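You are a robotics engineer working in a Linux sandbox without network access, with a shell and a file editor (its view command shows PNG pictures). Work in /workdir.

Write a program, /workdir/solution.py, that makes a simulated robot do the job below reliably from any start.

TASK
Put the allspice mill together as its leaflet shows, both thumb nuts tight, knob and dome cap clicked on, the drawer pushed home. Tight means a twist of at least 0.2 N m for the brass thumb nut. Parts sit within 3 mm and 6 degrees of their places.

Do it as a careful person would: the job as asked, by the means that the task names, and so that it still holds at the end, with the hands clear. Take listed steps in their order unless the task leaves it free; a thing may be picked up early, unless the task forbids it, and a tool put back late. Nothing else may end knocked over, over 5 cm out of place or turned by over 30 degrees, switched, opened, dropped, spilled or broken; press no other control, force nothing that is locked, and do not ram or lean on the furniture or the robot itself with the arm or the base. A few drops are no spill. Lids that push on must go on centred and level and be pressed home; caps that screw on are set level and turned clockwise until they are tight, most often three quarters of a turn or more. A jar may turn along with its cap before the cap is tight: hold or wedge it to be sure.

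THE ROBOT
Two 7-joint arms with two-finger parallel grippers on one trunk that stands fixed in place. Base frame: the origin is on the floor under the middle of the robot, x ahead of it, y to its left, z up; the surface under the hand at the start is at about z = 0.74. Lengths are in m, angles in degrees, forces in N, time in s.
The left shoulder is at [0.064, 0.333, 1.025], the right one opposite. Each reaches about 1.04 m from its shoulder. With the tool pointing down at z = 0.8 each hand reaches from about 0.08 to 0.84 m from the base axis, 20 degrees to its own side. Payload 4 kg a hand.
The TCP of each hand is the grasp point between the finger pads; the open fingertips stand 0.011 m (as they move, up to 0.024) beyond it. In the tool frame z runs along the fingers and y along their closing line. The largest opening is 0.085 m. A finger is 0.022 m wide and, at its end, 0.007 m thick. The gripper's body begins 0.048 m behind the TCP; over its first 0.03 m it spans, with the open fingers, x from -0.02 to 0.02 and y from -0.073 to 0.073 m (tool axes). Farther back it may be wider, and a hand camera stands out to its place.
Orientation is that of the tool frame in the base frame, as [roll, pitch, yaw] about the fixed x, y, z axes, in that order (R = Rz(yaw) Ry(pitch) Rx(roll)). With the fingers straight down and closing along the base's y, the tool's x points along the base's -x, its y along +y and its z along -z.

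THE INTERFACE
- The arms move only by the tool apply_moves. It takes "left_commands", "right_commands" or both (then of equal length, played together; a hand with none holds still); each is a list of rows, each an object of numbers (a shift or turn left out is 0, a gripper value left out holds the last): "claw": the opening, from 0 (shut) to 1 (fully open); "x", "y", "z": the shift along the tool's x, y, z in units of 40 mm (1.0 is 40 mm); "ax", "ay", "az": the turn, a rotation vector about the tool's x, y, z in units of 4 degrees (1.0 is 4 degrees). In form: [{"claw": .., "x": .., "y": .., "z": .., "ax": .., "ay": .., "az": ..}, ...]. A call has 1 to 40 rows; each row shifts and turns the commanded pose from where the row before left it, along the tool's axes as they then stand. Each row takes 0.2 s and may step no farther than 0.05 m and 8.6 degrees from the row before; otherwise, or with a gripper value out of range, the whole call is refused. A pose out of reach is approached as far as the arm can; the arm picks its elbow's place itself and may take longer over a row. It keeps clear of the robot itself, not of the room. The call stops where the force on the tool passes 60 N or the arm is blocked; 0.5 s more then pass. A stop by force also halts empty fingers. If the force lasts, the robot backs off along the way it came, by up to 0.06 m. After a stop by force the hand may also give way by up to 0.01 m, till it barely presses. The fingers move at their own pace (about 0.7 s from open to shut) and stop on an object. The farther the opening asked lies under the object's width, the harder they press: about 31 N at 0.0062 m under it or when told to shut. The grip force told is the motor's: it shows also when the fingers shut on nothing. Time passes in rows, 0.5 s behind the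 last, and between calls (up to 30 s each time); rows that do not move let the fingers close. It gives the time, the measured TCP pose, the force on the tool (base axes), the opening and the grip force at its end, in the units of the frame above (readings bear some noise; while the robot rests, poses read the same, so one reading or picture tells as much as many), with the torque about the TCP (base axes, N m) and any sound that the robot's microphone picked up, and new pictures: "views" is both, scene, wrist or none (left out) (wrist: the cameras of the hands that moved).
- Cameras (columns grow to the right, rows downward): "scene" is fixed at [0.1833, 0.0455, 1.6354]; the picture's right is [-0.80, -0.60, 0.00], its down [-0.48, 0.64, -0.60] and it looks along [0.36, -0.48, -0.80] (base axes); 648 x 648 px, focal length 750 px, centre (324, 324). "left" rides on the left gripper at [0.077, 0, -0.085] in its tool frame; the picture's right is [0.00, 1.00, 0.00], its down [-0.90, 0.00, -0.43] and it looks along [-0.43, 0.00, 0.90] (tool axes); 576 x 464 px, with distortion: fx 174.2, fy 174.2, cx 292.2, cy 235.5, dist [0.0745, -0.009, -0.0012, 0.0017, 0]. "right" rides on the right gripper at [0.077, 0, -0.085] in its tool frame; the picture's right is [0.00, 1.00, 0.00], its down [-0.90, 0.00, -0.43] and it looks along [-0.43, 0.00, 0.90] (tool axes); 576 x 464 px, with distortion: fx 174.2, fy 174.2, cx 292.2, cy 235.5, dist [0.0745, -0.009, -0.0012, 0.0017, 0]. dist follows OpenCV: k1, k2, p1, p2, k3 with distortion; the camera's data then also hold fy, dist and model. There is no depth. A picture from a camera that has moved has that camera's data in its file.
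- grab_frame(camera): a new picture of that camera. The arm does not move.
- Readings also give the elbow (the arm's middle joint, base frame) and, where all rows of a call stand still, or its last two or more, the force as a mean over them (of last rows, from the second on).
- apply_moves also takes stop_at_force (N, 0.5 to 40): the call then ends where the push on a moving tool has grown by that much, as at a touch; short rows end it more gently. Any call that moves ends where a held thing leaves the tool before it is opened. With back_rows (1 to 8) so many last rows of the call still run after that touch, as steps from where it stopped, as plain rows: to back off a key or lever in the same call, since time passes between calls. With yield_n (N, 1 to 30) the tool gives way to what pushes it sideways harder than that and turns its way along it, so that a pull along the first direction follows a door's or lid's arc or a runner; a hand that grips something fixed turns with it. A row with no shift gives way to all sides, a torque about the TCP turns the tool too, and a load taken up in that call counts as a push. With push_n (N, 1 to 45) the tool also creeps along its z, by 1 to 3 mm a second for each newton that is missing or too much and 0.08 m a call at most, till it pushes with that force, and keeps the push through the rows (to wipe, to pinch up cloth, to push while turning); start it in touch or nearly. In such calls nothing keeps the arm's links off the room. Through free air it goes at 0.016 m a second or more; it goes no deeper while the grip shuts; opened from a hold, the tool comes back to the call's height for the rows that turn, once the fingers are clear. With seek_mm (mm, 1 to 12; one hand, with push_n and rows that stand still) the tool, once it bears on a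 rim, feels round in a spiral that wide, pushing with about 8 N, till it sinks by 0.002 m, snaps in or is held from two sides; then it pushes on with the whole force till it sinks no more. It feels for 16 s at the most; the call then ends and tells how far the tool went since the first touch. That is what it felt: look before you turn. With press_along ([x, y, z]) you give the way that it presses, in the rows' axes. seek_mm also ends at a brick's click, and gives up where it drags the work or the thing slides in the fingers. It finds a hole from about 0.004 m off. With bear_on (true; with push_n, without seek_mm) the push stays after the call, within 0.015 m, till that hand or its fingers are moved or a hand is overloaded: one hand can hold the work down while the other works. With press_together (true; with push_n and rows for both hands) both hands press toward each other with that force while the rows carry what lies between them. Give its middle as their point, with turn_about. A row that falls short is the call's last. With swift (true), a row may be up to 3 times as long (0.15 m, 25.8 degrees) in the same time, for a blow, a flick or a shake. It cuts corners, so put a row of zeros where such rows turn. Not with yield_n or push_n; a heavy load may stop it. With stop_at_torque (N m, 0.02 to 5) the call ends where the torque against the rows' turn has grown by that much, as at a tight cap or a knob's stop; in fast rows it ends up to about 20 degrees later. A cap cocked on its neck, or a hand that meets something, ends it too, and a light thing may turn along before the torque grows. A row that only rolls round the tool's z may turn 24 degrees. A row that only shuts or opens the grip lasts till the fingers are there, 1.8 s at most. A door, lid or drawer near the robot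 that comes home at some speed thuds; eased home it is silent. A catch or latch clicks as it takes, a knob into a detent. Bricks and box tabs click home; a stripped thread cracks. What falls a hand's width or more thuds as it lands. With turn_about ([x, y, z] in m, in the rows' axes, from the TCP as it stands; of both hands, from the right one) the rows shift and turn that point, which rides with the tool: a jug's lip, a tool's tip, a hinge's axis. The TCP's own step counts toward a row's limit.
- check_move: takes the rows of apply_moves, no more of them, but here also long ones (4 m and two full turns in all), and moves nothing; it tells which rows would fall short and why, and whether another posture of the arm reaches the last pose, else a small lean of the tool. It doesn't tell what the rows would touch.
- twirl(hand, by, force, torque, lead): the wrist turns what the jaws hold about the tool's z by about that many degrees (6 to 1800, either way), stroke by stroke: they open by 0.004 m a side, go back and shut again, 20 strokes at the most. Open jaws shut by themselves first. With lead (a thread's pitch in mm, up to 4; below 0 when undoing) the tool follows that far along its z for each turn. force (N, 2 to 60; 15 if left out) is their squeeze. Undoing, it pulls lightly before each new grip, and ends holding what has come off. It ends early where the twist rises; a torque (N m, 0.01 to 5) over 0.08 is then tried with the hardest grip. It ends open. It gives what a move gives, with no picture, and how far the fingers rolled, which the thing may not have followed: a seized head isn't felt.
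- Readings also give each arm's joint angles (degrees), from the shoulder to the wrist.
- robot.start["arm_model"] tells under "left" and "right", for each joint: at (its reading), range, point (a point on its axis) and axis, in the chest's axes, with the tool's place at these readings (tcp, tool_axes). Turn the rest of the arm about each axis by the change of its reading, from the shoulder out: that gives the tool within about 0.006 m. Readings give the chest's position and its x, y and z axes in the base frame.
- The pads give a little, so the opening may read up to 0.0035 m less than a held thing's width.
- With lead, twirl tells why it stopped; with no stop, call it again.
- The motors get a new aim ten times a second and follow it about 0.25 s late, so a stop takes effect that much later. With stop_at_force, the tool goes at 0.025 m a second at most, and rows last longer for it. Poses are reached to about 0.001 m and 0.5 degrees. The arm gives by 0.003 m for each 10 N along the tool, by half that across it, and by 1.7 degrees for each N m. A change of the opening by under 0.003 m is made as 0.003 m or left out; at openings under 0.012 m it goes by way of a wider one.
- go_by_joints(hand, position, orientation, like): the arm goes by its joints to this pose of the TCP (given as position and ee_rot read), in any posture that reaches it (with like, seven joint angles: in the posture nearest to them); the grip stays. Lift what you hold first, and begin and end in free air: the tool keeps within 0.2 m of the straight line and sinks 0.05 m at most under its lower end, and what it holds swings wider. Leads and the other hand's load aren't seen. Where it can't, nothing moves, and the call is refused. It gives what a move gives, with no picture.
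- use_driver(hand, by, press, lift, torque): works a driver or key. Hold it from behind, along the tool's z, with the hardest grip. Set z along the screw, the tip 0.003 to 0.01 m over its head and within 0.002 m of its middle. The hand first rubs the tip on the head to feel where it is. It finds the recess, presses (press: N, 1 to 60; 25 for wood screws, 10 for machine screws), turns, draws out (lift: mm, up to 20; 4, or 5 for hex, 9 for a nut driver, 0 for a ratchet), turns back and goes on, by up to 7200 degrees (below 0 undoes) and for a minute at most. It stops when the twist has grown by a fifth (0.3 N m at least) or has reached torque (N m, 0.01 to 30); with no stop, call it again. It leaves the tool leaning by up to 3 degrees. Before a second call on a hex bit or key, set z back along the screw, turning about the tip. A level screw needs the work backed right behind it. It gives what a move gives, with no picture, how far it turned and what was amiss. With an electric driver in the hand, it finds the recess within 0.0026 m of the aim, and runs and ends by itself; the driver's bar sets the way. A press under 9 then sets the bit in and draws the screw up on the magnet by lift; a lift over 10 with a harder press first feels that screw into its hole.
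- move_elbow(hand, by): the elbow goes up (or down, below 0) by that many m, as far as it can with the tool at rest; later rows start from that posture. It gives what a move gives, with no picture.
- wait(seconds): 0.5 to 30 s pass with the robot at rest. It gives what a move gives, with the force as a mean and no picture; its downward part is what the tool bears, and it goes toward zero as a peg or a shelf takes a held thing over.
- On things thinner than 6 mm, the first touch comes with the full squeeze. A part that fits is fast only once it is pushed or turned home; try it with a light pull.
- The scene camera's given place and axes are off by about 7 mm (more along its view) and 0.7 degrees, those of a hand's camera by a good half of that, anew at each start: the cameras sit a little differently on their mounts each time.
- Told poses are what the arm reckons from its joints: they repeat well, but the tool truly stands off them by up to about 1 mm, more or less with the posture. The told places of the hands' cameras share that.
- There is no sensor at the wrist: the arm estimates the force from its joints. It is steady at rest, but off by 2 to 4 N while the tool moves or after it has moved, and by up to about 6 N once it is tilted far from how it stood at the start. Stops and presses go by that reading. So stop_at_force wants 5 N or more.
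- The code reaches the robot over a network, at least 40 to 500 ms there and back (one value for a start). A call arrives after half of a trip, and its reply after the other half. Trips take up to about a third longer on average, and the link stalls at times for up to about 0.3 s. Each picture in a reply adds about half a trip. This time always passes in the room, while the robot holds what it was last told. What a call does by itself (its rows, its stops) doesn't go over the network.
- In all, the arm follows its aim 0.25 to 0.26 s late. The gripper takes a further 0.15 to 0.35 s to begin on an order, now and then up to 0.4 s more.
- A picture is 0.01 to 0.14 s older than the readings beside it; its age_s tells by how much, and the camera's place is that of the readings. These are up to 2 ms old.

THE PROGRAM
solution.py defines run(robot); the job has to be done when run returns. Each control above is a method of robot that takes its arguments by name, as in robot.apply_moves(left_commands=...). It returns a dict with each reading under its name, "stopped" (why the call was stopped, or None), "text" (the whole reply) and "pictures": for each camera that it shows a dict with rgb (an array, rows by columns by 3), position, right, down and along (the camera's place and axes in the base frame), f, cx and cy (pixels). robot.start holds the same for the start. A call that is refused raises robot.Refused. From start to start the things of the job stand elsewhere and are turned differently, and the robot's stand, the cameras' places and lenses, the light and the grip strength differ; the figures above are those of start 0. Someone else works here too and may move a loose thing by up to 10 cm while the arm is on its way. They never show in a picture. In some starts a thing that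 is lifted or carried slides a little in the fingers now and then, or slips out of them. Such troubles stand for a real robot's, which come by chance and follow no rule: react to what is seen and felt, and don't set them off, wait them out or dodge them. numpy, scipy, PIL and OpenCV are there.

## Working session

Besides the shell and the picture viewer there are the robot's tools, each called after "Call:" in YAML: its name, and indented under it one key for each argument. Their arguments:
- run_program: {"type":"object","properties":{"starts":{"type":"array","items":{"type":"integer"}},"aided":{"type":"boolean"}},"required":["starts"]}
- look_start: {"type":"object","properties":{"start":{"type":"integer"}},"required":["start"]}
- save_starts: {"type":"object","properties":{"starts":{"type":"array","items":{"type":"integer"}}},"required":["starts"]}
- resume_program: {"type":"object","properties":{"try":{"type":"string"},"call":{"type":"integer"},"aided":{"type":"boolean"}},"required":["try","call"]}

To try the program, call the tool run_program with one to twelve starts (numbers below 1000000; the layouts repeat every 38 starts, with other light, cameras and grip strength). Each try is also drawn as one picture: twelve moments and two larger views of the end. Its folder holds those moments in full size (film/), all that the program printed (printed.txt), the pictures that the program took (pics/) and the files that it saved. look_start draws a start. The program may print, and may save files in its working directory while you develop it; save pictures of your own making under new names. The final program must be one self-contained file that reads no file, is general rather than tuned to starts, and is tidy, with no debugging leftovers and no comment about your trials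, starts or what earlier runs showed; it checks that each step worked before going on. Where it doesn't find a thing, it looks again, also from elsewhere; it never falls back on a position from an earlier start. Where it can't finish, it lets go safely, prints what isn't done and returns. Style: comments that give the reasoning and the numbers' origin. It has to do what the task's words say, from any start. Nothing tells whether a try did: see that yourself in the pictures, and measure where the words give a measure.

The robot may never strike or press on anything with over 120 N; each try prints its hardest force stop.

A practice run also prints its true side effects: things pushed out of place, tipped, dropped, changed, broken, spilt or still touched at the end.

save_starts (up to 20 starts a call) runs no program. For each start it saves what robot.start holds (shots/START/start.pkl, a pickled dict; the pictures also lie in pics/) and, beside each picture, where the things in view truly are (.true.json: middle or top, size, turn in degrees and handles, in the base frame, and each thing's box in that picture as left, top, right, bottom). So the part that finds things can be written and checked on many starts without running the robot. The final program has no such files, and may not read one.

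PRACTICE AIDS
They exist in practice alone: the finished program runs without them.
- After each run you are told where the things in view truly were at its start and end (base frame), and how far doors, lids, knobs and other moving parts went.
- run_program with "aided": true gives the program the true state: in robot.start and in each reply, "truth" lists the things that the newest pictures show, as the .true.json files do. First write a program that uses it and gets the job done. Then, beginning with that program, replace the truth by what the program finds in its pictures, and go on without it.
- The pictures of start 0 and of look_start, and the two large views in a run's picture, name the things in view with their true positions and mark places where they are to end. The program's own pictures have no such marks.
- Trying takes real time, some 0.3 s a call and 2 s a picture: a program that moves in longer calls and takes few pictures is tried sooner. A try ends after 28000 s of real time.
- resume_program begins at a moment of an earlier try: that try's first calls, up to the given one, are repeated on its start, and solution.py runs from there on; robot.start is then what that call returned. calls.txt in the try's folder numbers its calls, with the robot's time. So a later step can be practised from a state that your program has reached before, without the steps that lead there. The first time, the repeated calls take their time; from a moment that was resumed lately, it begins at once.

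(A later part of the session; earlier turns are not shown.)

```bash
cd /workdir; cat src/h_grips.py src/i_bench.py
```

```text
# ---------------------------------------------------------------------------
# Choosing how to hold a part
# ---------------------------------------------------------------------------

# width: between the pads; tip: the fingertips' height above the part's foot; floor: the least height of their
# corners, to clear what the part is set into; closing: the tool's yaw on the part (None: any); at: where on it.
Grip = collections.namedtuple('Grip', 'width tip floor closing at tilts',
                              defaults=(1.5, None, (0, 0), (0, -10, 10, -20, 20, -30, 30, -40)))
GRIPS = dict(
    box=Grip(48, 66.5, tilts=(0,)),  # by its collar, which is so low that the fingertips must rest on the top
    burr=Grip(40, 9, 8.5, 0),  # between the lugs, above the collar
    spindle=Grip(8, 70),
    hopper=Grip(56.5, 40),  # so high that the palm stays clear of the spindle's top
    bridge=Grip(24, 1.5, 1.5, 0),
    nut=Grip(26, 3),
    bush=Grip(19, 9.5, 9.5),
    ring=Grip(34, 2),
    crank=Grip(20, 2, 1.5, 0),  # by its hub
    cap=Grip(17.5, 4),
    knob=Grip(25, 9),
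    drawer=Grip(51.6, 20, 1.5, 90, (0, -4)),  # by its sides, near its centre of weight
)
OTHER_GRIPS = dict(  # for a part that has something right beside it
    burr=[Grip(40, 9, 8.5)],  # with a finger above a lug
    bridge=[Grip(24, 1.5, 1.5, 0, (x, 0)) for x in (-28, 28, -50, 50)],
    crank=[Grip(20, 6.5, 6.5, 90), Grip(15, 1, 1, 0, (36, 0))])  # with a finger above its arm; by its arm
GAP = 6.5  # between each open finger and the part
HOVER = 55  # above a grip: the open fingers then clear the tallest loose part, and the camera sees it from near
WRIST = (Block((40, 100), around(20), (-115, -76)),  # the camera, the housing above it, a plug and the wrist itself
         Block((30, 80), around(46), (-175, -125)), Block((-53, 0), around(20), (-135, -85)),
         Lathe(*[(45, z) for z in range(-340, -69, 30)]))


class Part:
    def __init__(self, name, T):
        self.name, self.shape, self.grip = name, SHAPES[name], GRIPS[name]
        self.T = self.home = T  # where it is, and where it was taken from
        self.lost = False
        self.width = self.grip.width  # the opening at which it was last gripped
        self.misses = []  # tool poses in which it couldn't be gripped
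        self.empty = []  # its supposed poses when the fingers shut on nothing
        self.turned, self.clicked = 0.0, False  # how far the fingers have screwed it on; whether it has snapped on
        self.rims = np.vstack([s.edges(np.array([1e4, 0, 1e4]), 4.0)[:, :3] for s in self.shape.solids] + [self.shape.points])

    @property
    def points(self):
        return apply(self.T, self.rims)

    @property
    def rest(self):
        """Which of its resting poses it is in; 0 is upright."""
        if self.name == 'spindle':  # it only stands in a hole
            return int(lean_of(self.T) > 4)
        if self.name in ROUND:
            return round(lean_of(self.T) / 90)
        return int(np.argmax([rest[2, :3] @ self.T[2, :3] for rest in RESTS[self.name]]))

    @property
    def room(self):
        """How much wider than the part the fingers come down. After every other miss they try with less."""
        return 6 if len(self.misses) % 2 else 2 * GAP

    def miss_cost(self, tool):
        return 3 * sum(apart(tool, miss) < 15 and norm(turn_of(inv(miss) @ tool)) < 25 for miss in self.misses)


def grip_pose(grip, yaw, tilt):
    """The tool's pose in the frame of a part that it holds."""
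    # A tilted finger touches the part near its lower corner, which must stay above the floor.
    touch = (5 * np.sign(tilt), 0, fingertip(grip.width))
    height = max(grip.tip, grip.floor + 6 * abs(np.sin(np.radians(tilt))))
    return tool_pose((*grip.at, height), yaw, tilt) @ pose(np.negative(touch))


@functools.cache
def hand_points(width):
    return np.vstack([s.corners() for s in (*gripper_blocks(width), *WRIST)]
                     + [s.edges(None, 25)[:, :3] for s in (gripper_blocks(width)[0], *WRIST[:3])])


def crowding(T, width, points, lifts=(0, 20, 45, 80)):
    """A cost for how near the hand comes to these points when it is lowered to T; under 1 is comfortable."""
    points = points[norm(points[:, :2] - T[:2, 3] + 150 * T[:2, 2]) < 130 + 200 * norm(T[:2, 2])]
    if not len(points):
        return 0.0
    local = apply(inv(T), np.vstack([points - lift * UP for lift in lifts]))
    gaps = np.array([solid.distance(local).min() for solid in (*gripper_blocks(width), *WRIST)])
    return float(np.sum(np.clip(1 - gaps / 12, 0, None) ** 2 / 4 + np.clip(-gaps, 0, None)))


# Where a fallen part is pinched: on the middle of its widest band; the spindle on its shaft, the crank on its hub.
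PINCHES = dict(burr=(0, 0, 12), spindle=(0, 0, 68), hopper=(0, 0, 23), nut=(0, 0, 9), bush=(0, 0, 13.5), ring=(0, 0, 7),
               cap=(0, 0, 7), knob=(0, 0, 17), crank=(0, 0, 6.8), drawer=(0, 10, 19.5))
STEEPEST = -55, 35  # tilts at which the plug behind the gripper and the camera still clear the table


def fallen_grips(part, turning):
    """Ways to grip a fallen part: the opening, the tool's yaw, and the tilt that turns the part a quarter toward upright.

    The pads close level and square to the side that is to come up. A round part that is only to be carried
    can also be taken by its ends, as it has to be when it has rolled against something."""
    upright, quarter = (rest[2, :3] for rest in RESTS[part.name][:2])
    side = upright if part.rest == 1 else quarter
    width = dict(crank=13.6, drawer=39)[part.name] if part.rest > 2 else GRIPS[part.name].width
    for spin in range(0, 360, 30) if part.name in ROUND and part.rest == 2 else [0]:
        x, y, z = (part.T @ flat(yaw=spin))[:3, :3] @ side
        heading, lean = np.degrees(np.arctan2(y, x)), np.degrees(np.arccos(z)) * turning
        yield from ((width, heading, lean), (width, heading + 180, -lean))
        if not turning and part.rest == 1 and part.name in ROUND and part.name != 'spindle':
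            yield from ((part.shape.height, heading + turn, 0) for turn in around(90))


def pinch_pose(part, along, width, yaw, tilt, then):
    """The tool's pose on a fallen part: as deep as the fingertips' corners allow, at this tilt and at the one to come."""
    middle = tool_pose(apply(part.T, PINCHES[part.name] + along * UP), yaw, tilt)
    offsets = grid((8, 2), (4, 1)) + (0, 5)  # of the fingertip from the pinch: along the tool's x and z
    corners = []
    for angle in (tilt, then):
        lowest = apply(tool_pose((0, 0, 0), yaw, angle) @ inv(middle), part.points)[:, 2].min()
        sin, cos = np.sin(np.radians(angle)), np.cos(np.radians(angle))
        corners.append(-lowest - offsets @ (sin, cos) - 9.5 * abs(sin))  # half a finger's width, less its rounding
    cost = 5 * np.maximum(0.5 - corners[0], 0) + np.maximum(-corners[1], 0) / 2 + np.abs(offsets[:, 0]) / 10 - offsets[:, 1] / 4
    x, z = offsets[cost.argmin()]
    return middle @ pose((x, 0, z - fingertip(width)))


# ---------------------------------------------------------------------------
# What stands where, and moving about above it
# ---------------------------------------------------------------------------

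LOOKOUT = 250  # above the table: the camera sees half of the bench, and the fingers clear the mill and the signs
ALOFT = 330  # above the table: even a hand that sinks by 50 mm clears the leaflet, which is 265 mm tall


class Bench:
    def __init__(self, hand):
        self.hand = hand
        self.table, self.stand, self.clutter = TABLE, None, np.zeros((0, 3))
        self.box, self.placed, self.loose = None, [], []
        self.held, self.hold = None, None  # the part in the hand, and its pose in the tool's frame
        self.sweeps = self.surveys = 0
        self.first_views = self.laid_out = None  # the pictures of the first sweep, and the parts as they stood then

    @property
    def parts(self):
        return [p for p in (self.box, *self.placed, *self.loose) if p and not p.lost]

    def shapes(self, *without):
        return [(p.shape, p.T) for p in self.parts if p not in without] + [(STAND, self.stand)] * (self.stand is not None)

    def obstacles(self, *without):
        return np.vstack([self.clutter] + [p.points for p in self.parts if p not in without])

    def headroom(self, poses):
        """How high the hand, with what it holds, is above whatever lies within 20 mm of it, at each of the poses."""
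        def squares(points):
            return tuple(np.clip(np.int32((points[:, :2] + (500, 1400)) / 5), 0, 399).T)

        points, tops = self.obstacles(self.held), np.full((400, 400), self.table + 10)  # stereo misses lower things
        np.maximum.at(tops, squares(points), points[:, 2])
        tops = ndimage.maximum_filter(tops, 9)
        own = np.vstack([hand_points(0), hand_points(OPEN)] if self.held is None else
                        [hand_points(self.held.width), apply(self.hold, self.held.rims)])
        return np.array([np.min(points[:, 2] - tops[squares(points)]) for points in (apply(T, own) for T in poses)])

    def route(self, goal, pace, margin):
        """The corners of a way to the goal: up, across with this margin above all that stands there, and down."""
        hand = self.hand
        if apart(hand.T, goal) < 12 and abs(hand.yaw_at(goal) - hand.yaw) < 10:
            return [goal]
        way = hand.way_to(goal, pace)
        heights = np.array([T[2, 3] for T in way])
        if self.held:
            heights[1:-1] = heights.min()
        for _ in range(3):  # a pose that is raised may have to come nearer, and so pass over other things
            way = [hand.within_reach(moved(T, (z - T[2, 3]) * UP)) for T, z in zip(way, heights)]
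            needed = np.maximum(heights, ndimage.maximum_filter1d(heights + margin - self.headroom(way), 3))
            heights = np.minimum(np.maximum.accumulate(needed), np.maximum.accumulate(needed[::-1])[::-1])
        way = [moved(T, (z - T[2, 3]) * UP) for T, z in zip(way, heights)]
        return [way[0], *way, way[-1], goal]

    def travel(self, goal, width=None, look=True):
        """Go to the goal, if need be by way of a better posture. A part is carried low and at half pace."""
        hand = self.hand
        pace, margin = (25, 15) if self.held else (45, 30)
        for again in (False, True):
            arrived = hand.through(self.route(goal, pace, margin), pace, width=width, look=look)
            self.check_hold()
            if again or not (hand.flipped or hand.stopped == 'out of reach'):
                break
            hand.unwind(self.table + ALOFT)
        if not arrived:
            raise Trouble(f'the arm stopped on its way ({hand.stopped})')

    def check_hold(self):
        """The pads give by up to 3.5 mm; a narrower opening means that the part is gone."""
        if self.held and (self.hand.width < self.held.width - 5 or 'left the tool' in str(self.hand.stopped)):
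            part, self.held = self.held, None
            part.T, part.lost = self.hand.T @ self.hold, True
            raise Trouble(f'the {part.name} slipped out of the fingers')

    def cleared(self, T):
        """About this pose: higher or nearer, if things or the arm's reach ask for it."""
        for _ in range(3):
            T = self.hand.within_reach(moved(T, max(15 - self.headroom([T])[0], 0) * UP))
        return T

    def look_from(self, T):
        self.travel(self.cleared(T), None if self.held else OPEN)
        return self.hand.view()

    def look_round(self, place, height, backs=(10, 50, -25, -60)):
        """Three pictures of a place, with the camera to three sides of it.

        The hand stands back by the first of `backs`, unless another lets it come lower or see past the mill."""
        middle, around_it = self.hand.middle_yaw(pose(place)), place + Block(*[around(10)] * 3).corners()

        def stand(turn):
            poses = [self.cleared(tool_pose(place + height * UP, middle + turn) @ flat(back)) for back in backs]
            costs = [T[2, 3] + 200 * hidden(around_it, (T @ TOLD_MOUNT)[:3, 3], self.shapes()).mean() for T in poses]
            return poses[np.argmin(costs + np.abs(np.subtract(backs, backs[0])) / 2)]

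        return [self.look_from(stand(turn)) for turn in ((-100, 0, 100) if self.hand.yaw < middle else (100, 0, -100))]

    def sweep(self, yaw=90):
        """Pictures of the whole bench, about 90 mm apart: along a near line, and back along an arc at full reach.

        A last line leads past the next kit's sign, whose top can't be seen from the first, nor edge-on from the arc."""
        height, stops, self.sweeps = TABLE + LOOKOUT, [], self.sweeps + 1
        if self.sweeps > 16:
            raise RuntimeError('looking for the parts again and again has led nowhere')
        for y in np.linspace(-90, -720, 8):
            stops.append(tool_pose((420, y, height), yaw))
        for bearing in np.linspace(-30, 26, 8):
            stops.append(tool_pose(apply(flat(*self.hand.shoulder[:2], height, bearing), (655, 0, 0)), yaw + bearing))
        for y in np.linspace(-130, 140, 4):
            stops.append(tool_pose((570, y, height), yaw))
        return [self.look_from(T) for T in stops]

    def survey(self):
        """Find the box, the loose parts and whatever else stands about.

        Every other time the camera is on the hand's other side, so that it sees what was hidden before."""
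        views = self.sweep(270 if self.surveys % 2 else 90)
        self.surveys += 1
        self.first_views = self.first_views or list(views)
        if not self.box:
            self.use_mount(mount_of(finger_sight(views)[1]), views)
        self.clutter = relief(views, self.table)
        if self.placed:
            self.find_mill(views)
        else:
            self.find_box(views)
        plan, self.loose = Plan(views), [part for part in self.loose if not part.lost]
        found = [(merit, name, T) for name in LOOKS if self.lacks(name) for merit, T in sightings(plan, name, self.table)]
        known = len(self.loose)
        for _, name, T in sorted(found, key=lambda f: -f[0]):  # where two parts claim a thing, the surer one gets it
            if self.lacks(name) and self.is_free(T):
                self.loose.append(Part(name, lug_turn(views, T) if name == 'burr' else T))
        self.clutter = relief(views, self.table, [p.points for p in self.parts])
        self.find_stand()
        if self.laid_out is None:
            self.laid_out = [copy.copy(p) for p in self.parts]
        else:  # from afar, a part that has fallen on its head looks upright
            for part in self.loose[known:]:
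                part.lost = not self.examine(part, part.T)

    def find_stand(self):
        """Stereo misses much of the stand, so the two parts on it have to tell where it is."""
        bridge, spindle = (next((p for p in self.loose if p.name == name), None) for name in ('bridge', 'spindle'))
        if self.stand is None and bridge and spindle:
            self.stand = max(bridge.T, bridge.T @ flat(yaw=180), key=lambda T: (inv(T) @ spindle.T)[1, 3])
        if self.stand is not None:
            board = STAND.solids[0]
            top = np.insert(grid((board.half[0], 6), (board.half[1], 5)), 2, board.half[2], axis=1) + board.middle
            self.clutter = np.vstack([self.clutter, apply(self.stand, top)])

    def lacks(self, name):
        return sum(p.name == name for p in self.parts) < 1 + (name == 'nut')

    def find_box(self, views):
        """Find the bare box, and measure the camera's mount on it. Adds three near pictures to the views."""
        boxes = sightings(Plan(views), 'box', self.table)
        if not boxes:
            raise Trouble("the mill's box wasn't found")
        B = boxes[0][1]
        close = self.look_round(B[:3, 3], 185, (10,))
        B = fit_upright(best_outlines(close, SHAPES['box'], B), B, 5, 2)[0]
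        B = max(B, B @ flat(yaw=180), key=lambda T: opening_mark(views + close, T))
        mount, B = calibrate(views + close, close + [o.view for o in best_outlines(views, SHAPES['box'], B)], B)
        views += close
        self.use_mount(mount, views)
        self.table, self.box = B[2, 3], Part('box', B)

    def find_mill(self, views):
        """Find the box with the parts on it: where it was, unless it matches clearly better elsewhere."""
        def fitted(B, bonus=0.0):
            on_it = [(p.shape, B @ inv(self.box.T) @ p.T) for p in self.placed]
            B, merit = fit_upright(best_outlines(views, SHAPES['box'], B, on_it), B, 5, 4)
            return merit + bonus, B

        others = [max(T, T @ flat(yaw=180), key=lambda B: opening_mark(views, B))
                  for _, T in Plan(views).candidates(SHAPES['box'], self.table, LOOKS['box'].levels, 180, 3)]
        self.shift_mill(max(fitted(self.box.T, 0.1), *map(fitted, others), key=lambda m: m[0])[1])

    def shift_mill(self, B):
        change = B @ inv(self.box.T)
        for part in (self.box, *self.placed):
            part.T = change @ part.T

    def use_mount(self, mount, views):
        self.hand.mount = mount
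        for view in (*views, *self.first_views):
            view.mount = mount

    def is_free(self, T, *without):
        """Whether no known part takes up this place."""
        return all(p.shape.distance(apply(inv(p.T), T[:3, 3] + 3 * UP)) > 3 and apart(p.T, T) > 12
                   for p in self.parts if p not in without)

    def spot(self, part, view):
        """Measure a part's place in a near picture; tells whether it is still there."""
        merit, T = recognise([view], part.name, part.T, 9)
        if merit < LOOKS[part.name].least:
            return False
        T = recognise([view], part.name, T, 1)[1]
        part.T = part.home = lug_turn([view], T) if part.name == 'burr' else T
        return True

    def floors(self, place, reach):
        """The heights on which something may lie that is within reach of a place: the table, the stand, the mill."""
        tops = [(self.stand, STAND.solids[0]), (self.box.T, SHAPES['box'].solids[2])]
        tops += [(p.T, Block(around(66), around(26), (0, p.shape.height))) for p in self.placed if p.name == 'bridge']
        return [self.table] + [T[2, 3] + top.spans[2][1] for T, top in tops if T is not None
                               and Block(*top.spans[:2], around(1e4)).distance(apply(inv(T), (*place, 0))) < reach]

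    def examine(self, part, T):
        """Look from three sides at a part that lies at about T, and find how it lies. Tells whether it is there."""
        place, known, long = apply(T, part.shape.middle), self.shapes(part), part.name in LONG
        views = self.look_round(place, norm(part.rims - part.shape.middle).max() + 40)
        views, reach, least = [without_known(view, known) for view in views], 16 + 8 * long, LOOKS[part.name].least
        floors, foot = self.floors(place[:2], 10 + 50 * long), apply(T, part.rims)[:, 2].min()
        if foot > self.table + 50 and np.abs(np.subtract(floors, foot)).min() > 3:  # in its seat
            floors.append(foot)
            reach = 56 if part.name == 'spindle' else reach  # from afar it doesn't show on the box's grain

        def find(middle, reach):
            level = locate(views, part.name, middle, floors, reach, known)
            if long or level[0] > least:
                return level
            leaning = locate(views, part.name, middle, floors, reach, known, leaning=True)  # on the edge of something
            return leaning if leaning[0] > level[0] + 0.05 else level

        merit, T = find(place[:2], reach)
        found = apply(T, part.shape.middle)[:2]
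        if np.abs(found - place[:2]).max() > reach - 4:  # at the edge of the search, a wrong pose may match best
            merit, T = find(found, min(reach, 24))
        mill = [p for p in (self.box, *self.placed) if p.name != part.name]
        if merit < min(max(0.65 * least, 0.29), least) or not self.is_free(T @ pose(part.shape.middle), part, *mill):
            return False
        if sum(apart(T, empty) < 30 for empty in part.empty) > 1:  # something there only looks like it
            return False
        if lean_of(T) < 5:
            T = flat(*T[:3, 3], yaw_of(T))
            T = lug_turn(views, T) if part.name == 'burr' else T
        part.T = part.home = T
        return True

    def leads(self, part):
        """Poses in which a lost part may lie, the likeliest first: among the things that weren't there at the first sweep."""
        known = self.shapes()
        taken = [old.points for old in self.laid_out if all(apart(old.T, p.T) > 1.5 for p in self.parts)]
        views = [without_known(without_old(view, first, self.table, taken), known)
                 for view, first in zip(self.sweep(), self.first_views)]
        size = max(part.shape.radius, part.shape.height / 2) * (0.6 if part.name in LONG else 1)
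        places, middle = new_things(views, BENCH, self.table + 12, size, 5), self.box.T[:2, 3]
        for floor in self.floors(middle, 0)[1:]:
            places += new_things(views, np.add.outer(middle, around(90)), floor + 12, size, 2)
        found = [locate(views, part.name, place, self.floors(place, size + 20), size / 2 + 8, known) for place in places]
        return [T for _, T in sorted(found, key=lambda f: -f[0])]

    def search(self, part, goal):
        """Find a part that has fallen or been moved. If it fell near its goal, that is the first place to look."""
        if part is self.box:
            raise Astray("the box isn't where it was")
        near = apart(part.T, goal) < 60
        if not (near and self.examine(part, goal) or any(self.examine(part, T) for T in [*self.leads(part), *[goal] * (not near)])):
            raise Astray(f"the {part.name} isn't to be found")
        part.lost = False

    def open_places(self, part, keep_off=()):
        """Places among the laid-out parts, well within reach, where a part can be set down: the openest and nearest first."""
        points = np.vstack([self.obstacles(part), *keep_off])[:, :2]
        area = cv2.convexHull(np.float32([p.T[:2, 3] for p in self.laid_out]))
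        places = [p for p in part.T[:2, 3] + grid((600, 25), (600, 25))
                  if cv2.pointPolygonTest(area, p.tolist(), True) > -40
                  and self.hand.spare(tool_pose((*p, self.table + 100), 0)) > 40]
        return sorted(places, key=lambda p: norm(p - part.T[:2, 3]) / 20 - min(norm(points - p).min(), part.shape.radius + 60))
```

```bash
cd /workdir; cat src/j_handling.py
```

```text
# ---------------------------------------------------------------------------
# Handling parts
# ---------------------------------------------------------------------------

class Handling(Bench):
    def choose_grip(self, part, goals, cost_at_goal):
        """The tool's pose on the part that suits best, both where it lies and at one of the goals, and its width there."""
        best, known = (np.inf, None, None), {}
        points = np.vstack([self.obstacles(part), part.points[part.rims[:, 2] > part.grip.tip + 40]])
        for extra, grip in enumerate((part.grip, *OTHER_GRIPS.get(part.name, ()))):
            yaws = range(0, 360, 15) if grip.closing is None else (grip.closing, grip.closing + 180)
            for tilt, yaw in itertools.product(grip.tilts, yaws):
                if (cost := extra + abs(tilt) / 10) > best[0]:
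                    break
                G = grip_pose(grip, yaw, tilt)
                cost += self.pick_cost(part, part.T @ G, grip.width, points)
                keys = [(grip.at, tilt, round(yaw_of(inv(goals[0]) @ goal) + yaw) % 360) for goal in goals]
                known.update({key: cost_at_goal(goal @ G) for key, goal in zip(keys, goals) if key not in known})
                best = min(best, (cost + min(known[key] for key in keys), G, grip.width), key=lambda b: b[0])
        return best[1:]

    def pick_cost(self, part, tool, width, points):
        return self.hand.strain(tool, HOVER) + crowding(tool, width + part.room, points) + part.miss_cost(tool)

    def take(self, part, goals, cost_at_goal):
        """Look at the part from just above, until it is where it was thought to be; then grip it."""
        for _ in range(8):
            if part.lost:
                self.search(part, goals[0])
            if part.rest and part.name == 'spindle':  # it can't stand on the table, so it stays in the tilted hand
                return self.take_fallen(part, [goals[0][:3, 3]], cost_at_goal)
            if part.rest:
                self.lay_down(self.take_fallen(part, *self.open_floor(part)))
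                continue
            (G, width), thought = self.choose_grip(part, goals, cost_at_goal), part.T
            above = moved(part.T @ G, HOVER * UP)
            self.travel(above, width + part.room)
            spotted = self.spot(part, self.hand.view())
            # At the mill or on it, one picture may not tell the part from what is around it.
            part.lost = not spotted and (part is self.box or not self.examine(part, part.T))
            change = inv(thought) @ part.T
            if not part.lost and norm(change[:3, 3]) < 5 and norm(turn_of(change)) < 10:
                if not spotted:
                    self.travel(above, width + part.room, look=False)
                return self.grasp(part, G, width)
        raise Trouble(f"the {part.name} couldn't be made out")

    def grasp(self, part, G, width):
        """From above the part, go down to the pose G on it, where it is so wide, and grip it."""
        hand, goal = self.hand, part.T @ G
        if self.lower(moved(goal, 15 * UP)):
            self.lower(goal)
        if norm((hand.T - goal)[:3, 3]) < 2.5:
            hand.grip(width - 10)  # 6 mm under the width gives the full squeeze
            if hand.width < width - 4.5:
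                part.empty.append(part.T)
            elif hand.width < width + (9 if part.name == 'burr' and part.rest else 2.5):  # it may be caught by its lugs
                # The pads centre the part and square it up; along them it stays as it stood.
                off = inv(hand.T) @ goal
                keeps_turn = part.name in ROUND and not part.rest
                self.held, part.width = part, width
                self.hold = self.first_hold = pose(off[:3, 3] * (1, 0, 1), turn_of(off) * (0, 1, keeps_turn)) @ inv(G)
                return
        hand.grip(width + part.room)
        self.rise(HOVER)
        part.misses.append(goal)
        part.lost = part.rest > 0 and not self.examine(part, part.T)
        raise Trouble(f"the {part.name} wasn't gripped")

    def plan_turn(self, part, places, cost_at_goal, turning=True):
        """The best way to grip a fallen part and set it down at one of the places, turned a quarter toward upright.

        Gives the cost, the opening and the tool's two poses."""
        hand, points, plans = self.hand, np.vstack([self.obstacles(part), part.points]), []
        in_place = turning and part.name == 'spindle'  # high above the table, where the hand may lie flat

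        def tilt_cost(tool, width, floor=self.table):
            body = hand_points(width)[hand_points(width)[:, 2] < -20]
            return (tool_angles(tool)[1] / 55) ** 4 + max(floor + 10 - apply(tool, body)[:, 2].min(), 0) / 2

        alongs = (0, -22, 19) if part.name == 'spindle' else [0]  # to either end of its shaft
        tilts = range(STEEPEST[0], STEEPEST[1] + 1, 5)
        for along, (width, yaw, turn), tilt in itertools.product(alongs, fallen_grips(part, turning), tilts):
            wanted = tilt + turn
            then = np.clip(wanted, *((-85, 50) if in_place else STEEPEST))
            if abs(then - wanted) <= (0 if in_place else 12):  # from so small a lean a part settles by itself
                tool = pinch_pose(part, along, width, yaw, tilt, then)
                cost = (abs(along) / 20 + abs(then - wanted) / 12 + tilt_cost(tool, width, part.points[:, 2].min())
                        + self.pick_cost(part, tool, width, points))
                plans.append((cost, width, tool, then))
        best = np.inf, None, None, None
        for cost, width, tool, then in sorted(plans, key=lambda plan: plan[0])[:8]:
            hold = inv(tool) @ part.T
            for (rank, place), twist in itertools.product(enumerate(places), range(-90, 91, 30) if turning else [0]):
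                if cost + rank / 10 < best[0]:
                    goal = tool_pose((0, 0, 0), hand.middle_yaw(pose(place)) + twist, then)
                    foot = (goal @ hold)[:3, 3] if in_place else (
                        *apply(goal @ hold, part.shape.middle)[:2], apply(goal @ hold, part.rims)[:, 2].min())
                    goal = moved(goal, np.subtract(place, foot))
                    total = cost + rank / 10 + abs(twist) / 200 + tilt_cost(goal, width) / (1 + 3 * in_place) + cost_at_goal(goal)
                    best = min(best, (total, width, tool, goal), key=lambda b: b[0])
        return best

    def take_fallen(self, part, places, cost_at_goal):
        """Grip a fallen part so that it can be turned, and give the tool's pose for that.

        Where the part lies awkwardly, it is laid in the open first."""
        cost, *plan = self.plan_turn(part, places, cost_at_goal)
        if cost > 5:
            easier, *detour = self.plan_turn(part, *self.open_floor(part), turning=False)
            if easier < cost - 2:
                self.lay_down(self.grip_fallen(part, *detour))
                if not part.rest:
                    raise Trouble(f'the {part.name} has tipped while it was moved')
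                cost, *plan = self.plan_turn(part, places, cost_at_goal)
        if cost == np.inf:
            raise Trouble(f"the {part.name} can't be set upright")
        return self.grip_fallen(part, *plan)

    def open_floor(self, part):
        """A few open places on the table, well apart, and the cost of a tool pose there."""
        places, points = [], self.obstacles(part)
        for place in self.open_places(part):
            if len(places) < 6 and all(norm(place - other[:2]) > 60 for other in places):
                places.append(np.r_[place, self.table])
        return places, lambda tool: self.hand.strain(tool, HOVER) + crowding(tool, part.grip.width + 2 * GAP, points)

    def grip_fallen(self, part, width, tool, goal):
        self.travel(moved(tool, HOVER * UP), width + part.room, look=False)
        self.grasp(part, inv(part.T) @ tool, width)
        return goal

    def lay_down(self, tool):
        """Lower the held part with the tool at about this pose until it touches, let it settle, and see how it lies."""
        part = self.held
        self.travel(moved(tool, 25 * UP), look=False)
        self.lower(moved(tool, -3 * UP))
        part.T = self.hand.T @ self.hold
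        self.let_go(part.width)
        if not self.examine(part, part.T):
            part.lost = True
            raise Trouble(f'the {part.name} rolled away')

    def lower(self, goal, force=6, way=-UP):
        """Line up with the goal, then go to it gently along `way`. Tells whether nothing was met.

        The estimated force drifts, so a stop only counts if the hand gets no farther on a second try."""
        hand = self.hand
        for attempt in range(4):
            left = (goal - hand.T)[:3, 3] @ way
            start = moved(goal, -max(left - 1, 0) * way) if attempt == 0 else hand.T
            poses = between(hand.T, start, 4) + between(start, moved(start, ((goal - start)[:3, 3] @ way) * way), 4)
            arrived = hand.follow(poses, stop_at_force=force)
            self.check_hold()
            if arrived:
                return True
            if hand.stopped == 'out of reach':
                raise Trouble("the arm doesn't reach")
            if not 1.5 < (goal - hand.T)[:3, 3] @ way < left - 1.5:
                break
        return False

    def sink(self, seat, rims, slack, seek=3, way=-UP):
        """Bring the held part to within `slack` of the seat, feeling for the hole wherever it bears on a rim."""
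        hand, goal = self.hand, seat @ inv(self.hold)

        def left():
            return (goal - hand.T)[:3, 3] @ way

        hand.go(moved(goal, -min(rims[0] + 12, left()) * way))
        # Halts just before each rim show how far the arm has strayed, which the next leg takes out.
        for before_seat in (*np.add(rims, 3), -1.5):
            if before_seat < left() - 1 and not self.lower(moved(goal, -before_seat * way), way=way):
                break
        for _ in range(3):
            if (before := left()) <= slack or not seek:
                break
            hand.stay(3, push_n=9, seek_mm=seek, press_along=(way @ hand.T[:3, :3]).tolist())
            self.check_hold()
            if left() > before - 1:
                break
        return left() <= slack

    def rise(self, by, **options):
        top = moved(self.hand.T, by * UP)
        return self.hand.through(between(self.hand.T, top, 30), **options)

    def let_go(self, width, rise=HOVER):
        self.held = None
        self.hand.grip(width + 2 * GAP)
        self.rise(rise, look=True)

    def fit_hold(self, views):
        """The held part's pose as it was gripped, its best pose if it slid, and how much better that one matches.

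        Between flat pads it can only slide along them and turn about the line of the squeeze."""
        part, pads = self.held, flat(z=fingertip(self.held.width) - 5)
        fingers = [(Shape(*gripper_blocks(part.width)), flat())]

        def outlines(T):
            return [Outline(view.but(tool=flat(), field=view.field), part.shape, T, fingers, held=True) for view in views]

        kept, match = fit(outlines(self.first_hold), self.first_hold, (0.5, 0.2, 0.15, 0.2, 0.5, 0), frame=pads)
        lower = moved(self.first_hold, -4 * self.hand.T[2, :3])  # it slides down rather than up
        slid = fit(outlines(lower), lower, (1, 0.2, 5, 0.2, 5, 0), (3, 0, 7, 0, 12, 0), pads)[0]
        slid, other = fit(outlines(slid), slid, (1, 0.2, 3, 0.2, 3, 0), frame=pads)
        return kept, slid, other - match

    def measure_hold(self, view):
        """See how the part sits in the hand. What lies behind it can mimic a slide, so a slide has to show twice."""
        hand = self.hand
        kept, slid, gain = self.fit_hold([view])
        if gain > 0.05:
            here = hand.T
            self.travel(moved(here, (-30, 0, 25)))
            kept, slid, gain = self.fit_hold([view, hand.view()])
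            self.travel(here, look=False)
        self.hold = slid if gain > 0.07 else kept

    def put_back(self, place=None):
        """Set the held part down: at this place or in the open; the spindle and a fallen part where they were taken from."""
        part = self.held
        if part.rest:
            return self.lay_down(part.home @ inv(self.hold))
        if part.name != 'spindle':
            part.home = flat(*(self.open_places(part)[0] if place is None else place), self.table, yaw_of(part.T))
        turns = range(0, 360, 30) if part.name in ROUND else [0]
        home = min((part.home @ flat(yaw=yaw) for yaw in turns), key=lambda T: self.hand.strain(T @ inv(self.hold)))
        self.travel(moved(home @ inv(self.hold), HOVER * UP))
        self.measure_hold(self.hand.view())
        self.sink(home, (7,), 3, seek=3 * (part.name == 'spindle'))  # its pin has to find the stand's hole
        part.T = home
        self.let_go(part.width)
```

```bash
cd /workdir; sed -n 1,260p src/k_job.py
```

```text
# ---------------------------------------------------------------------------
# The job
# ---------------------------------------------------------------------------

# The leaflet's steps. place: of the part's foot in the box's frame; period: the turn after which it fits again;
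# rims: how far before its place it has to pass a rim, a pin or a stud; slack: how near it must get by a gentle push;
# on: the part that shows where it has to go; way: in which it goes in; sight: how far before the first rim the hand
# stops to look, so that the camera sees past the held part.
Step = collections.namedtuple('Step', 'name place period rims slack on way sight', defaults=(1.5, None, (0, 0, -1), 25))
STEPS = (
    Step('burr', (0, 0, 68), 180, (7,)),
    Step('spindle', (0, 0, 57), 15, (31, 11)),
    Step('hopper', (0, 0, 68), 15, (107, 7), 3),
    Step('bridge', (0, 0, 114), 180, (61, 19), 2),
    Step('nut', (POST, 0, 128), 15, (5,), 3),
    Step('nut', (-POST, 0, 128), 15, (5,), 3),
    Step('bush', (0, 0, 114), 15, (61, 8), 2, 'bridge'),
    Step('ring', (0, 0, 134), 15, (41,), 2, 'bush'),
    Step('crank', (0, 0, 149.7), 360, (25,), 2, 'ring'),
    Step('knob', (PIN, 0, 154.5), 15, (14,), 5, 'crank'),  # before the cap, which pressing the knob would lever off
    Step('cap', (0, 0, 164), 15, (11,), 5, 'crank'),
    Step('drawer', (0, -78, 12.7), 360, (45, 34), 5, None, (0, 1, 0), 3),  # as far as the fingers can take it
)
PLACES = {step.name: np.array(step.place) for step in STEPS}
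THREAD = 6  # a nut drops onto its stud this far above the bridge; the pitch is 1 mm, so it takes as many turns
TIGHT = 0.4  # N m: the 0.2 asked for, the 0.1 by which the arm's sense of torque wavers, and a margin
SAG = 5  # degrees by which the crank hangs on its square until the cap holds it level
SQUARE = Grip(5.8, 94)  # on the spindle's square, just above the ring
DRAWER_HOME = flat(0, -31, 12)
DRAWER_KNOB = flat(0, -43.3, 22)  # the middle of its ball, of 9 mm radius, in the drawer's frame


def box_room(poses, points):
    """How near the box's square base comes to the points in any of these poses."""
    return min(np.abs(apply(inv(T), points)[:, :2]).max(axis=1).min(initial=np.inf) for T in poses) - 70


def dragged(B, handle, shift):
    """The box's poses as it is dragged by a point on its x axis. It trails, its friction acting 66 mm from its middle."""
    way, steps = [B], int(norm(shift) / 10) + 1
    for _ in range(steps):
        turn = np.degrees(shift / steps @ way[-1][:2, 1] * handle / (handle ** 2 + 66 ** 2))
        way.append(moved(way[-1] @ flat(handle, yaw=turn) @ flat(-handle), (*shift / steps, 0)))
    return way


class Job(Handling):
    def __init__(self, robot):
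        super().__init__(Hand(robot))
        self.mill_rims = np.vstack([Part('box', flat()).points] + [Part(s.name, flat(*s.place)).points for s in STEPS[:-1]])

    def seats(self, step):
        return [self.box.T @ flat(*step.place, yaw) for yaw in range(0, 360, step.period)]

    def seat_cost(self, step, tool, points, B=None):
        """The cost of setting a part into its place with the tool at this pose."""
        B, width = self.box.T if B is None else B, GRIPS[step.name].width + GAP
        start = moved(tool, -(step.rims[0] + step.sight) * B[:3, :3] @ step.way)
        if step.name == 'drawer':
            return sum(self.hand.strain(T, 40) + crowding(T, width, points) for T in (start, tool))
        return max(self.hand.strain(start), self.hand.strain(tool)) + crowding(tool, width, points)

    # --- The box's place

    def workable(self, B, margin=0):
        """Whether the upright hand reaches all over a box that stands at B, with room in front for the drawer."""
        tops = [(0, 0, 245), (POST, 0, 215), (-POST, 0, 215), (PIN, 0, 215)]  # the tool's highest working places
        if min(self.hand.spare(tool_pose(place, 0)) for place in apply(B, tops)) < margin:
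            return False
        x, y, _ = apply(inv(B), self.clutter).T
        if np.any((np.abs(x) < 42 + margin) & (-185 - margin < y) & (y < -70)):
            return False
        step, points = STEPS[-1], np.vstack([self.clutter, apply(B, self.mill_rims)])
        tools = (B @ flat(*step.place) @ grip_pose(GRIPS['drawer'], yaw, tilt) for tilt in (0, -20, -30) for yaw in (90, 270))
        return any(self.seat_cost(step, tool, points, B) < 2 - margin / 10 for tool in tools)

    def box_way(self, handle):
        """The easiest drag that brings the box to a workable place, and the loose parts that are in its way."""
        B, room = self.box.T, 15 if handle else 5  # dragged by a post, it turns by a less sure amount
        light = [p for p in self.loose if p.T[2, 3] < self.table + 2]
        fixed, best = self.obstacles(self.box, *light), (np.inf, [], [])
        fixed = fixed[norm(fixed[:, :2] - B[:2, 3]) < 400]
        for shift in sorted(grid((250, 10), (250, 10)), key=norm):
            if norm(shift) > best[0]:
                break
            way = dragged(B, handle, shift)
            if box_room(way, fixed) > min(room, box_room([B], fixed) - 3) and self.workable(way[-1], 10):
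                crowd = [p for p in light if box_room(way, p.points) < room or box_room(way[-1:], p.points) < room + 7]
                best = min(best, (norm(shift) + 40 * len(crowd), way, crowd), key=lambda b: b[0])
        return best[1:]

    def set_aside(self, part, way=()):
        """Move a loose part to an open place, off the way that the box is to go."""
        square = np.insert(grid((80, 16), (80, 16)), 2, 0, axis=1)
        place = self.open_places(part, [apply(B, square) for B in way])[0]
        self.take(part, [flat(*place, self.table, yaw_of(part.T))], self.hand.strain)
        self.put_back(place)

    def shift_box(self):
        """Drag the box to where it can be worked on: by its collar, or by a post if the collar is out of reach."""
        hand, box = self.hand, self.box
        for _ in range(3):
            if self.workable(box.T):
                return
            handle, box.grip = 0, GRIPS['box']
            if hand.spare(tool_pose(apply(box.T, (0, 0, 90 + HOVER)), 0)) < 0:
                handle = min(around(POST), key=lambda x: norm(apply(box.T, (x, 0, 0)) - hand.shoulder))
                box.grip = Grip(11.5, 90, at=(handle, 0))
            way, crowd = self.box_way(handle)
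            if not way:
                return
            for part in crowd:
                self.set_aside(part, way)
            shift = apply(way[-1], (handle, 0, 0)) - apply(way[0], (handle, 0, 0))
            self.take(box, [moved(way[0], shift)], lambda tool: hand.strain(tool, HOVER) + crowding(tool, 60, self.clutter))
            self.held, gripped = None, hand.T
            if apart(box.T, way[0]) < 5:
                hand.go(moved(gripped, shift), 5, stop_at_force=30)  # it slides at about 11 N
                box.T = dragged(box.T, handle, (hand.T - gripped)[:2, 3])[-1]
            self.let_go(box.grip.width)
            views = self.look_round(box.T[:3, 3], 185, (10,))
            box.T, merit = fit_upright(best_outlines(views, box.shape, box.T), box.T, 25, 20)
            if merit < LOOKS['box'].least:
                raise Astray("the box isn't where it was dragged to")

    # --- Looking at the mill

    def fitted(self, name):
        """The part of this name that was set in last."""
        return next(p for p in reversed(self.placed) if p.name == name)

    def outlines(self, part, views):
        """A part's outlines on the mill, less what the other parts hide."""
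        others = [(p.shape, p.T) for p in (self.box, *self.placed) if p is not part]
        return [Outline(view, part.shape, part.T, others + ([(self.held.shape, view.tool @ self.hold)] if self.held else []))
                for view in views]

    def measure_box(self, view):
        """Measure the box anew from the posture in which the arm is about to work, so that the arm's errors cancel."""
        B, merit = fit_upright(self.outlines(self.box, [view]), self.box.T, 5, 2)
        if merit > 0.45:
            self.shift_mill(B)
        return merit

    def measure_part(self, part, views):
        """Measure a part on the mill, as all have some play. One picture can't tell a height from a shift; several can."""
        depth = 4 * (len(views) > 1)
        if part.name == 'crank':
            T, merit = fit(self.outlines(part, views), part.T, (1, 1, 0.3, 0.3, 0.3 + depth, 4), (2, 2, 0, 0, depth, 8))
        else:
            T, merit = fit(self.outlines(part, views), part.T, (3, 3, depth, 0, 0, 0), (2, 2, 2 * depth, 0, 0, 0))
        if merit > 0.3:
            part.T = T
        return merit

    def height_over(self, part, place):
        """Look from three sides at a place on the mill. Gives how high above it the part sits; None if it isn't there.

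        Where a part is missing, the bare posts and collar match it less well, and at least 7 mm under its place."""
        part.T = place
        merit = self.measure_part(part, self.look_round(place[:3, 3], part.shape.height + 75, (20,)))
        height = (part.T - place)[2, 3]
        return height if merit > 0.8 * LOOKS[part.name].least and height > -5 else None

    def check(self, part):
        """See that a part is on the mill where it belongs; if in doubt, from three more sides."""
        view, place = self.hand.view(), part.T
        self.measure_box(view)
        if part.name == 'nut':  # a nut may shift the bridge, which the bush has to meet
            self.measure_part(self.fitted('bridge'), [view])
        if (self.measure_part(part, [view]) < 0.3 or apart(place, part.T) > 3) and self.height_over(part, place) is None:
            self.miss(part)

    def dropped_in(self, part, step):
        """Whether a part that slipped out near its place has dropped right into it. If it is stuck on the way, it is found."""
        seat, last = moved(self.seats(step)[0], self.seat_offset(step)), part.T
        if not part.lost or step.name == 'drawer' or apart(last, seat) > 80:
            return False
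        height = self.height_over(part, seat)
        if height is None or apart(part.T, seat) > 5:
            part.T = last
            return False
        part.lost = False
        return height < step.slack

    def miss(self, part):
        self.placed.remove(part)
        self.loose.append(part)
        part.lost = True
        raise Trouble(f"the {part.name} didn't stay in its place")

    def seat_offset(self, step):
        """How far the pin or hole that a part has to meet stands off its place."""
        if step.on is None:
            return np.zeros(3)
        part = self.fitted(step.on)
        point = (PIN, 0, 14) if step.name == 'knob' else (0, 0, 7)
        return (apply(part.T, point) - apply(self.box.T, PLACES[step.on] + point)) * (1, 1, step.name == 'knob')

    # --- Setting a part in

    def aim(self, step):
        """Bring the held part before its place, and measure both there. Gives the place."""
        hand, points = self.hand, self.obstacles(self.held)
        for _ in range(3):
            tools = [T @ inv(self.hold) for T in self.seats(step)]
            index = np.argmin([self.seat_cost(step, T, points) + abs(hand.yaw_at(T) - hand.yaw) / 900 for T in tools])
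            before = moved(tools[index], -(step.rims[0] + step.sight) * self.box.T[:3, :3] @ step.way)
            sides = []
            if step.name == 'knob':  # its pin's place depends on the crank's sag
                axis, side = flat(*(before @ self.hold)[:3, 3]), np.sign(hand.middle_yaw(before) - hand.yaw_at(before))
                sides = [self.look_from(axis @ flat(yaw=side * turn) @ inv(axis) @ before) for turn in (110, 55)]
            self.travel(before)
            view = hand.view()
            self.measure_hold(view)
            if self.measure_box(view) < 0.25 and step.name != 'drawer':
                raise Astray("the box isn't where it was")
            if step.on == 'crank':
                self.measure_part(self.fitted('crank'), [*sides, view])
                self.measure_part(self.fitted('crank'), [view])
            seat = moved(self.seats(step)[index], self.seat_offset(step))
            change = inv(tools[index]) @ seat @ inv(self.hold)
            if norm(change[:3, 3]) < 15 and norm(turn_of(change)) < 5:
                break
        return seat

    def set_in(self, step):
        hand = self.hand
        for seek in (3, 4, 5):
            seat, way = self.aim(step), self.box.T[:3, :3] @ step.way
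            if step.name == 'knob':  # the crank yields by 1 mm a newton, so a miss shows as a push rather than a stop
                idle = hand.force[2]
                inside = self.sink(seat, step.rims, step.slack, 0) and hand.force[2] - idle < 8
            else:
                inside = self.sink(seat, step.rims, step.slack, seek, way) or self.turn_in(step, seat)
            if inside:
                return seat
            hand.go(moved(hand.T, -((hand.T @ self.hold - seat)[:3, 3] @ way + step.rims[0] + 3) * way), 10)
        raise Trouble(f"the {step.name} doesn't go into its place")

    def turn_in(self, step, seat):
        """Turn a keyed part to and fro under a light push, so that it drops into its slots or onto its square."""
        hand, sweep = self.hand, dict(burr=12, crank=24).get(step.name)
        if not sweep or (hand.T @ self.hold - seat)[2, 3] > 16:
            return False
        for turn in (*[sweep / 4] * 4, *[-sweep / 4] * 8):
            axis = flat(*(hand.T @ self.hold)[:3, 3])
            poses = [axis @ flat(yaw=turn * k / 4) @ inv(axis) @ hand.T for k in (1, 2, 3, 4)]
            hand.follow(poses, push_n=5, press_along=(-hand.T[2, :3]).tolist())
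            self.check_hold()
            if (hand.T @ self.hold - seat)[2, 3] < 4:
                break
        height = (hand.T @ self.hold - seat)[2, 3]
        hand.follow(between(hand.T, moved(seat @ inv(self.hold), (height + (height > 4)) * UP), turn_step=3))
        return height < 4 and self.sink(seat, (0,), step.slack)

    def snap(self, part, forces):
        """Push the knob or the cap down its pin until it clicks."""
```

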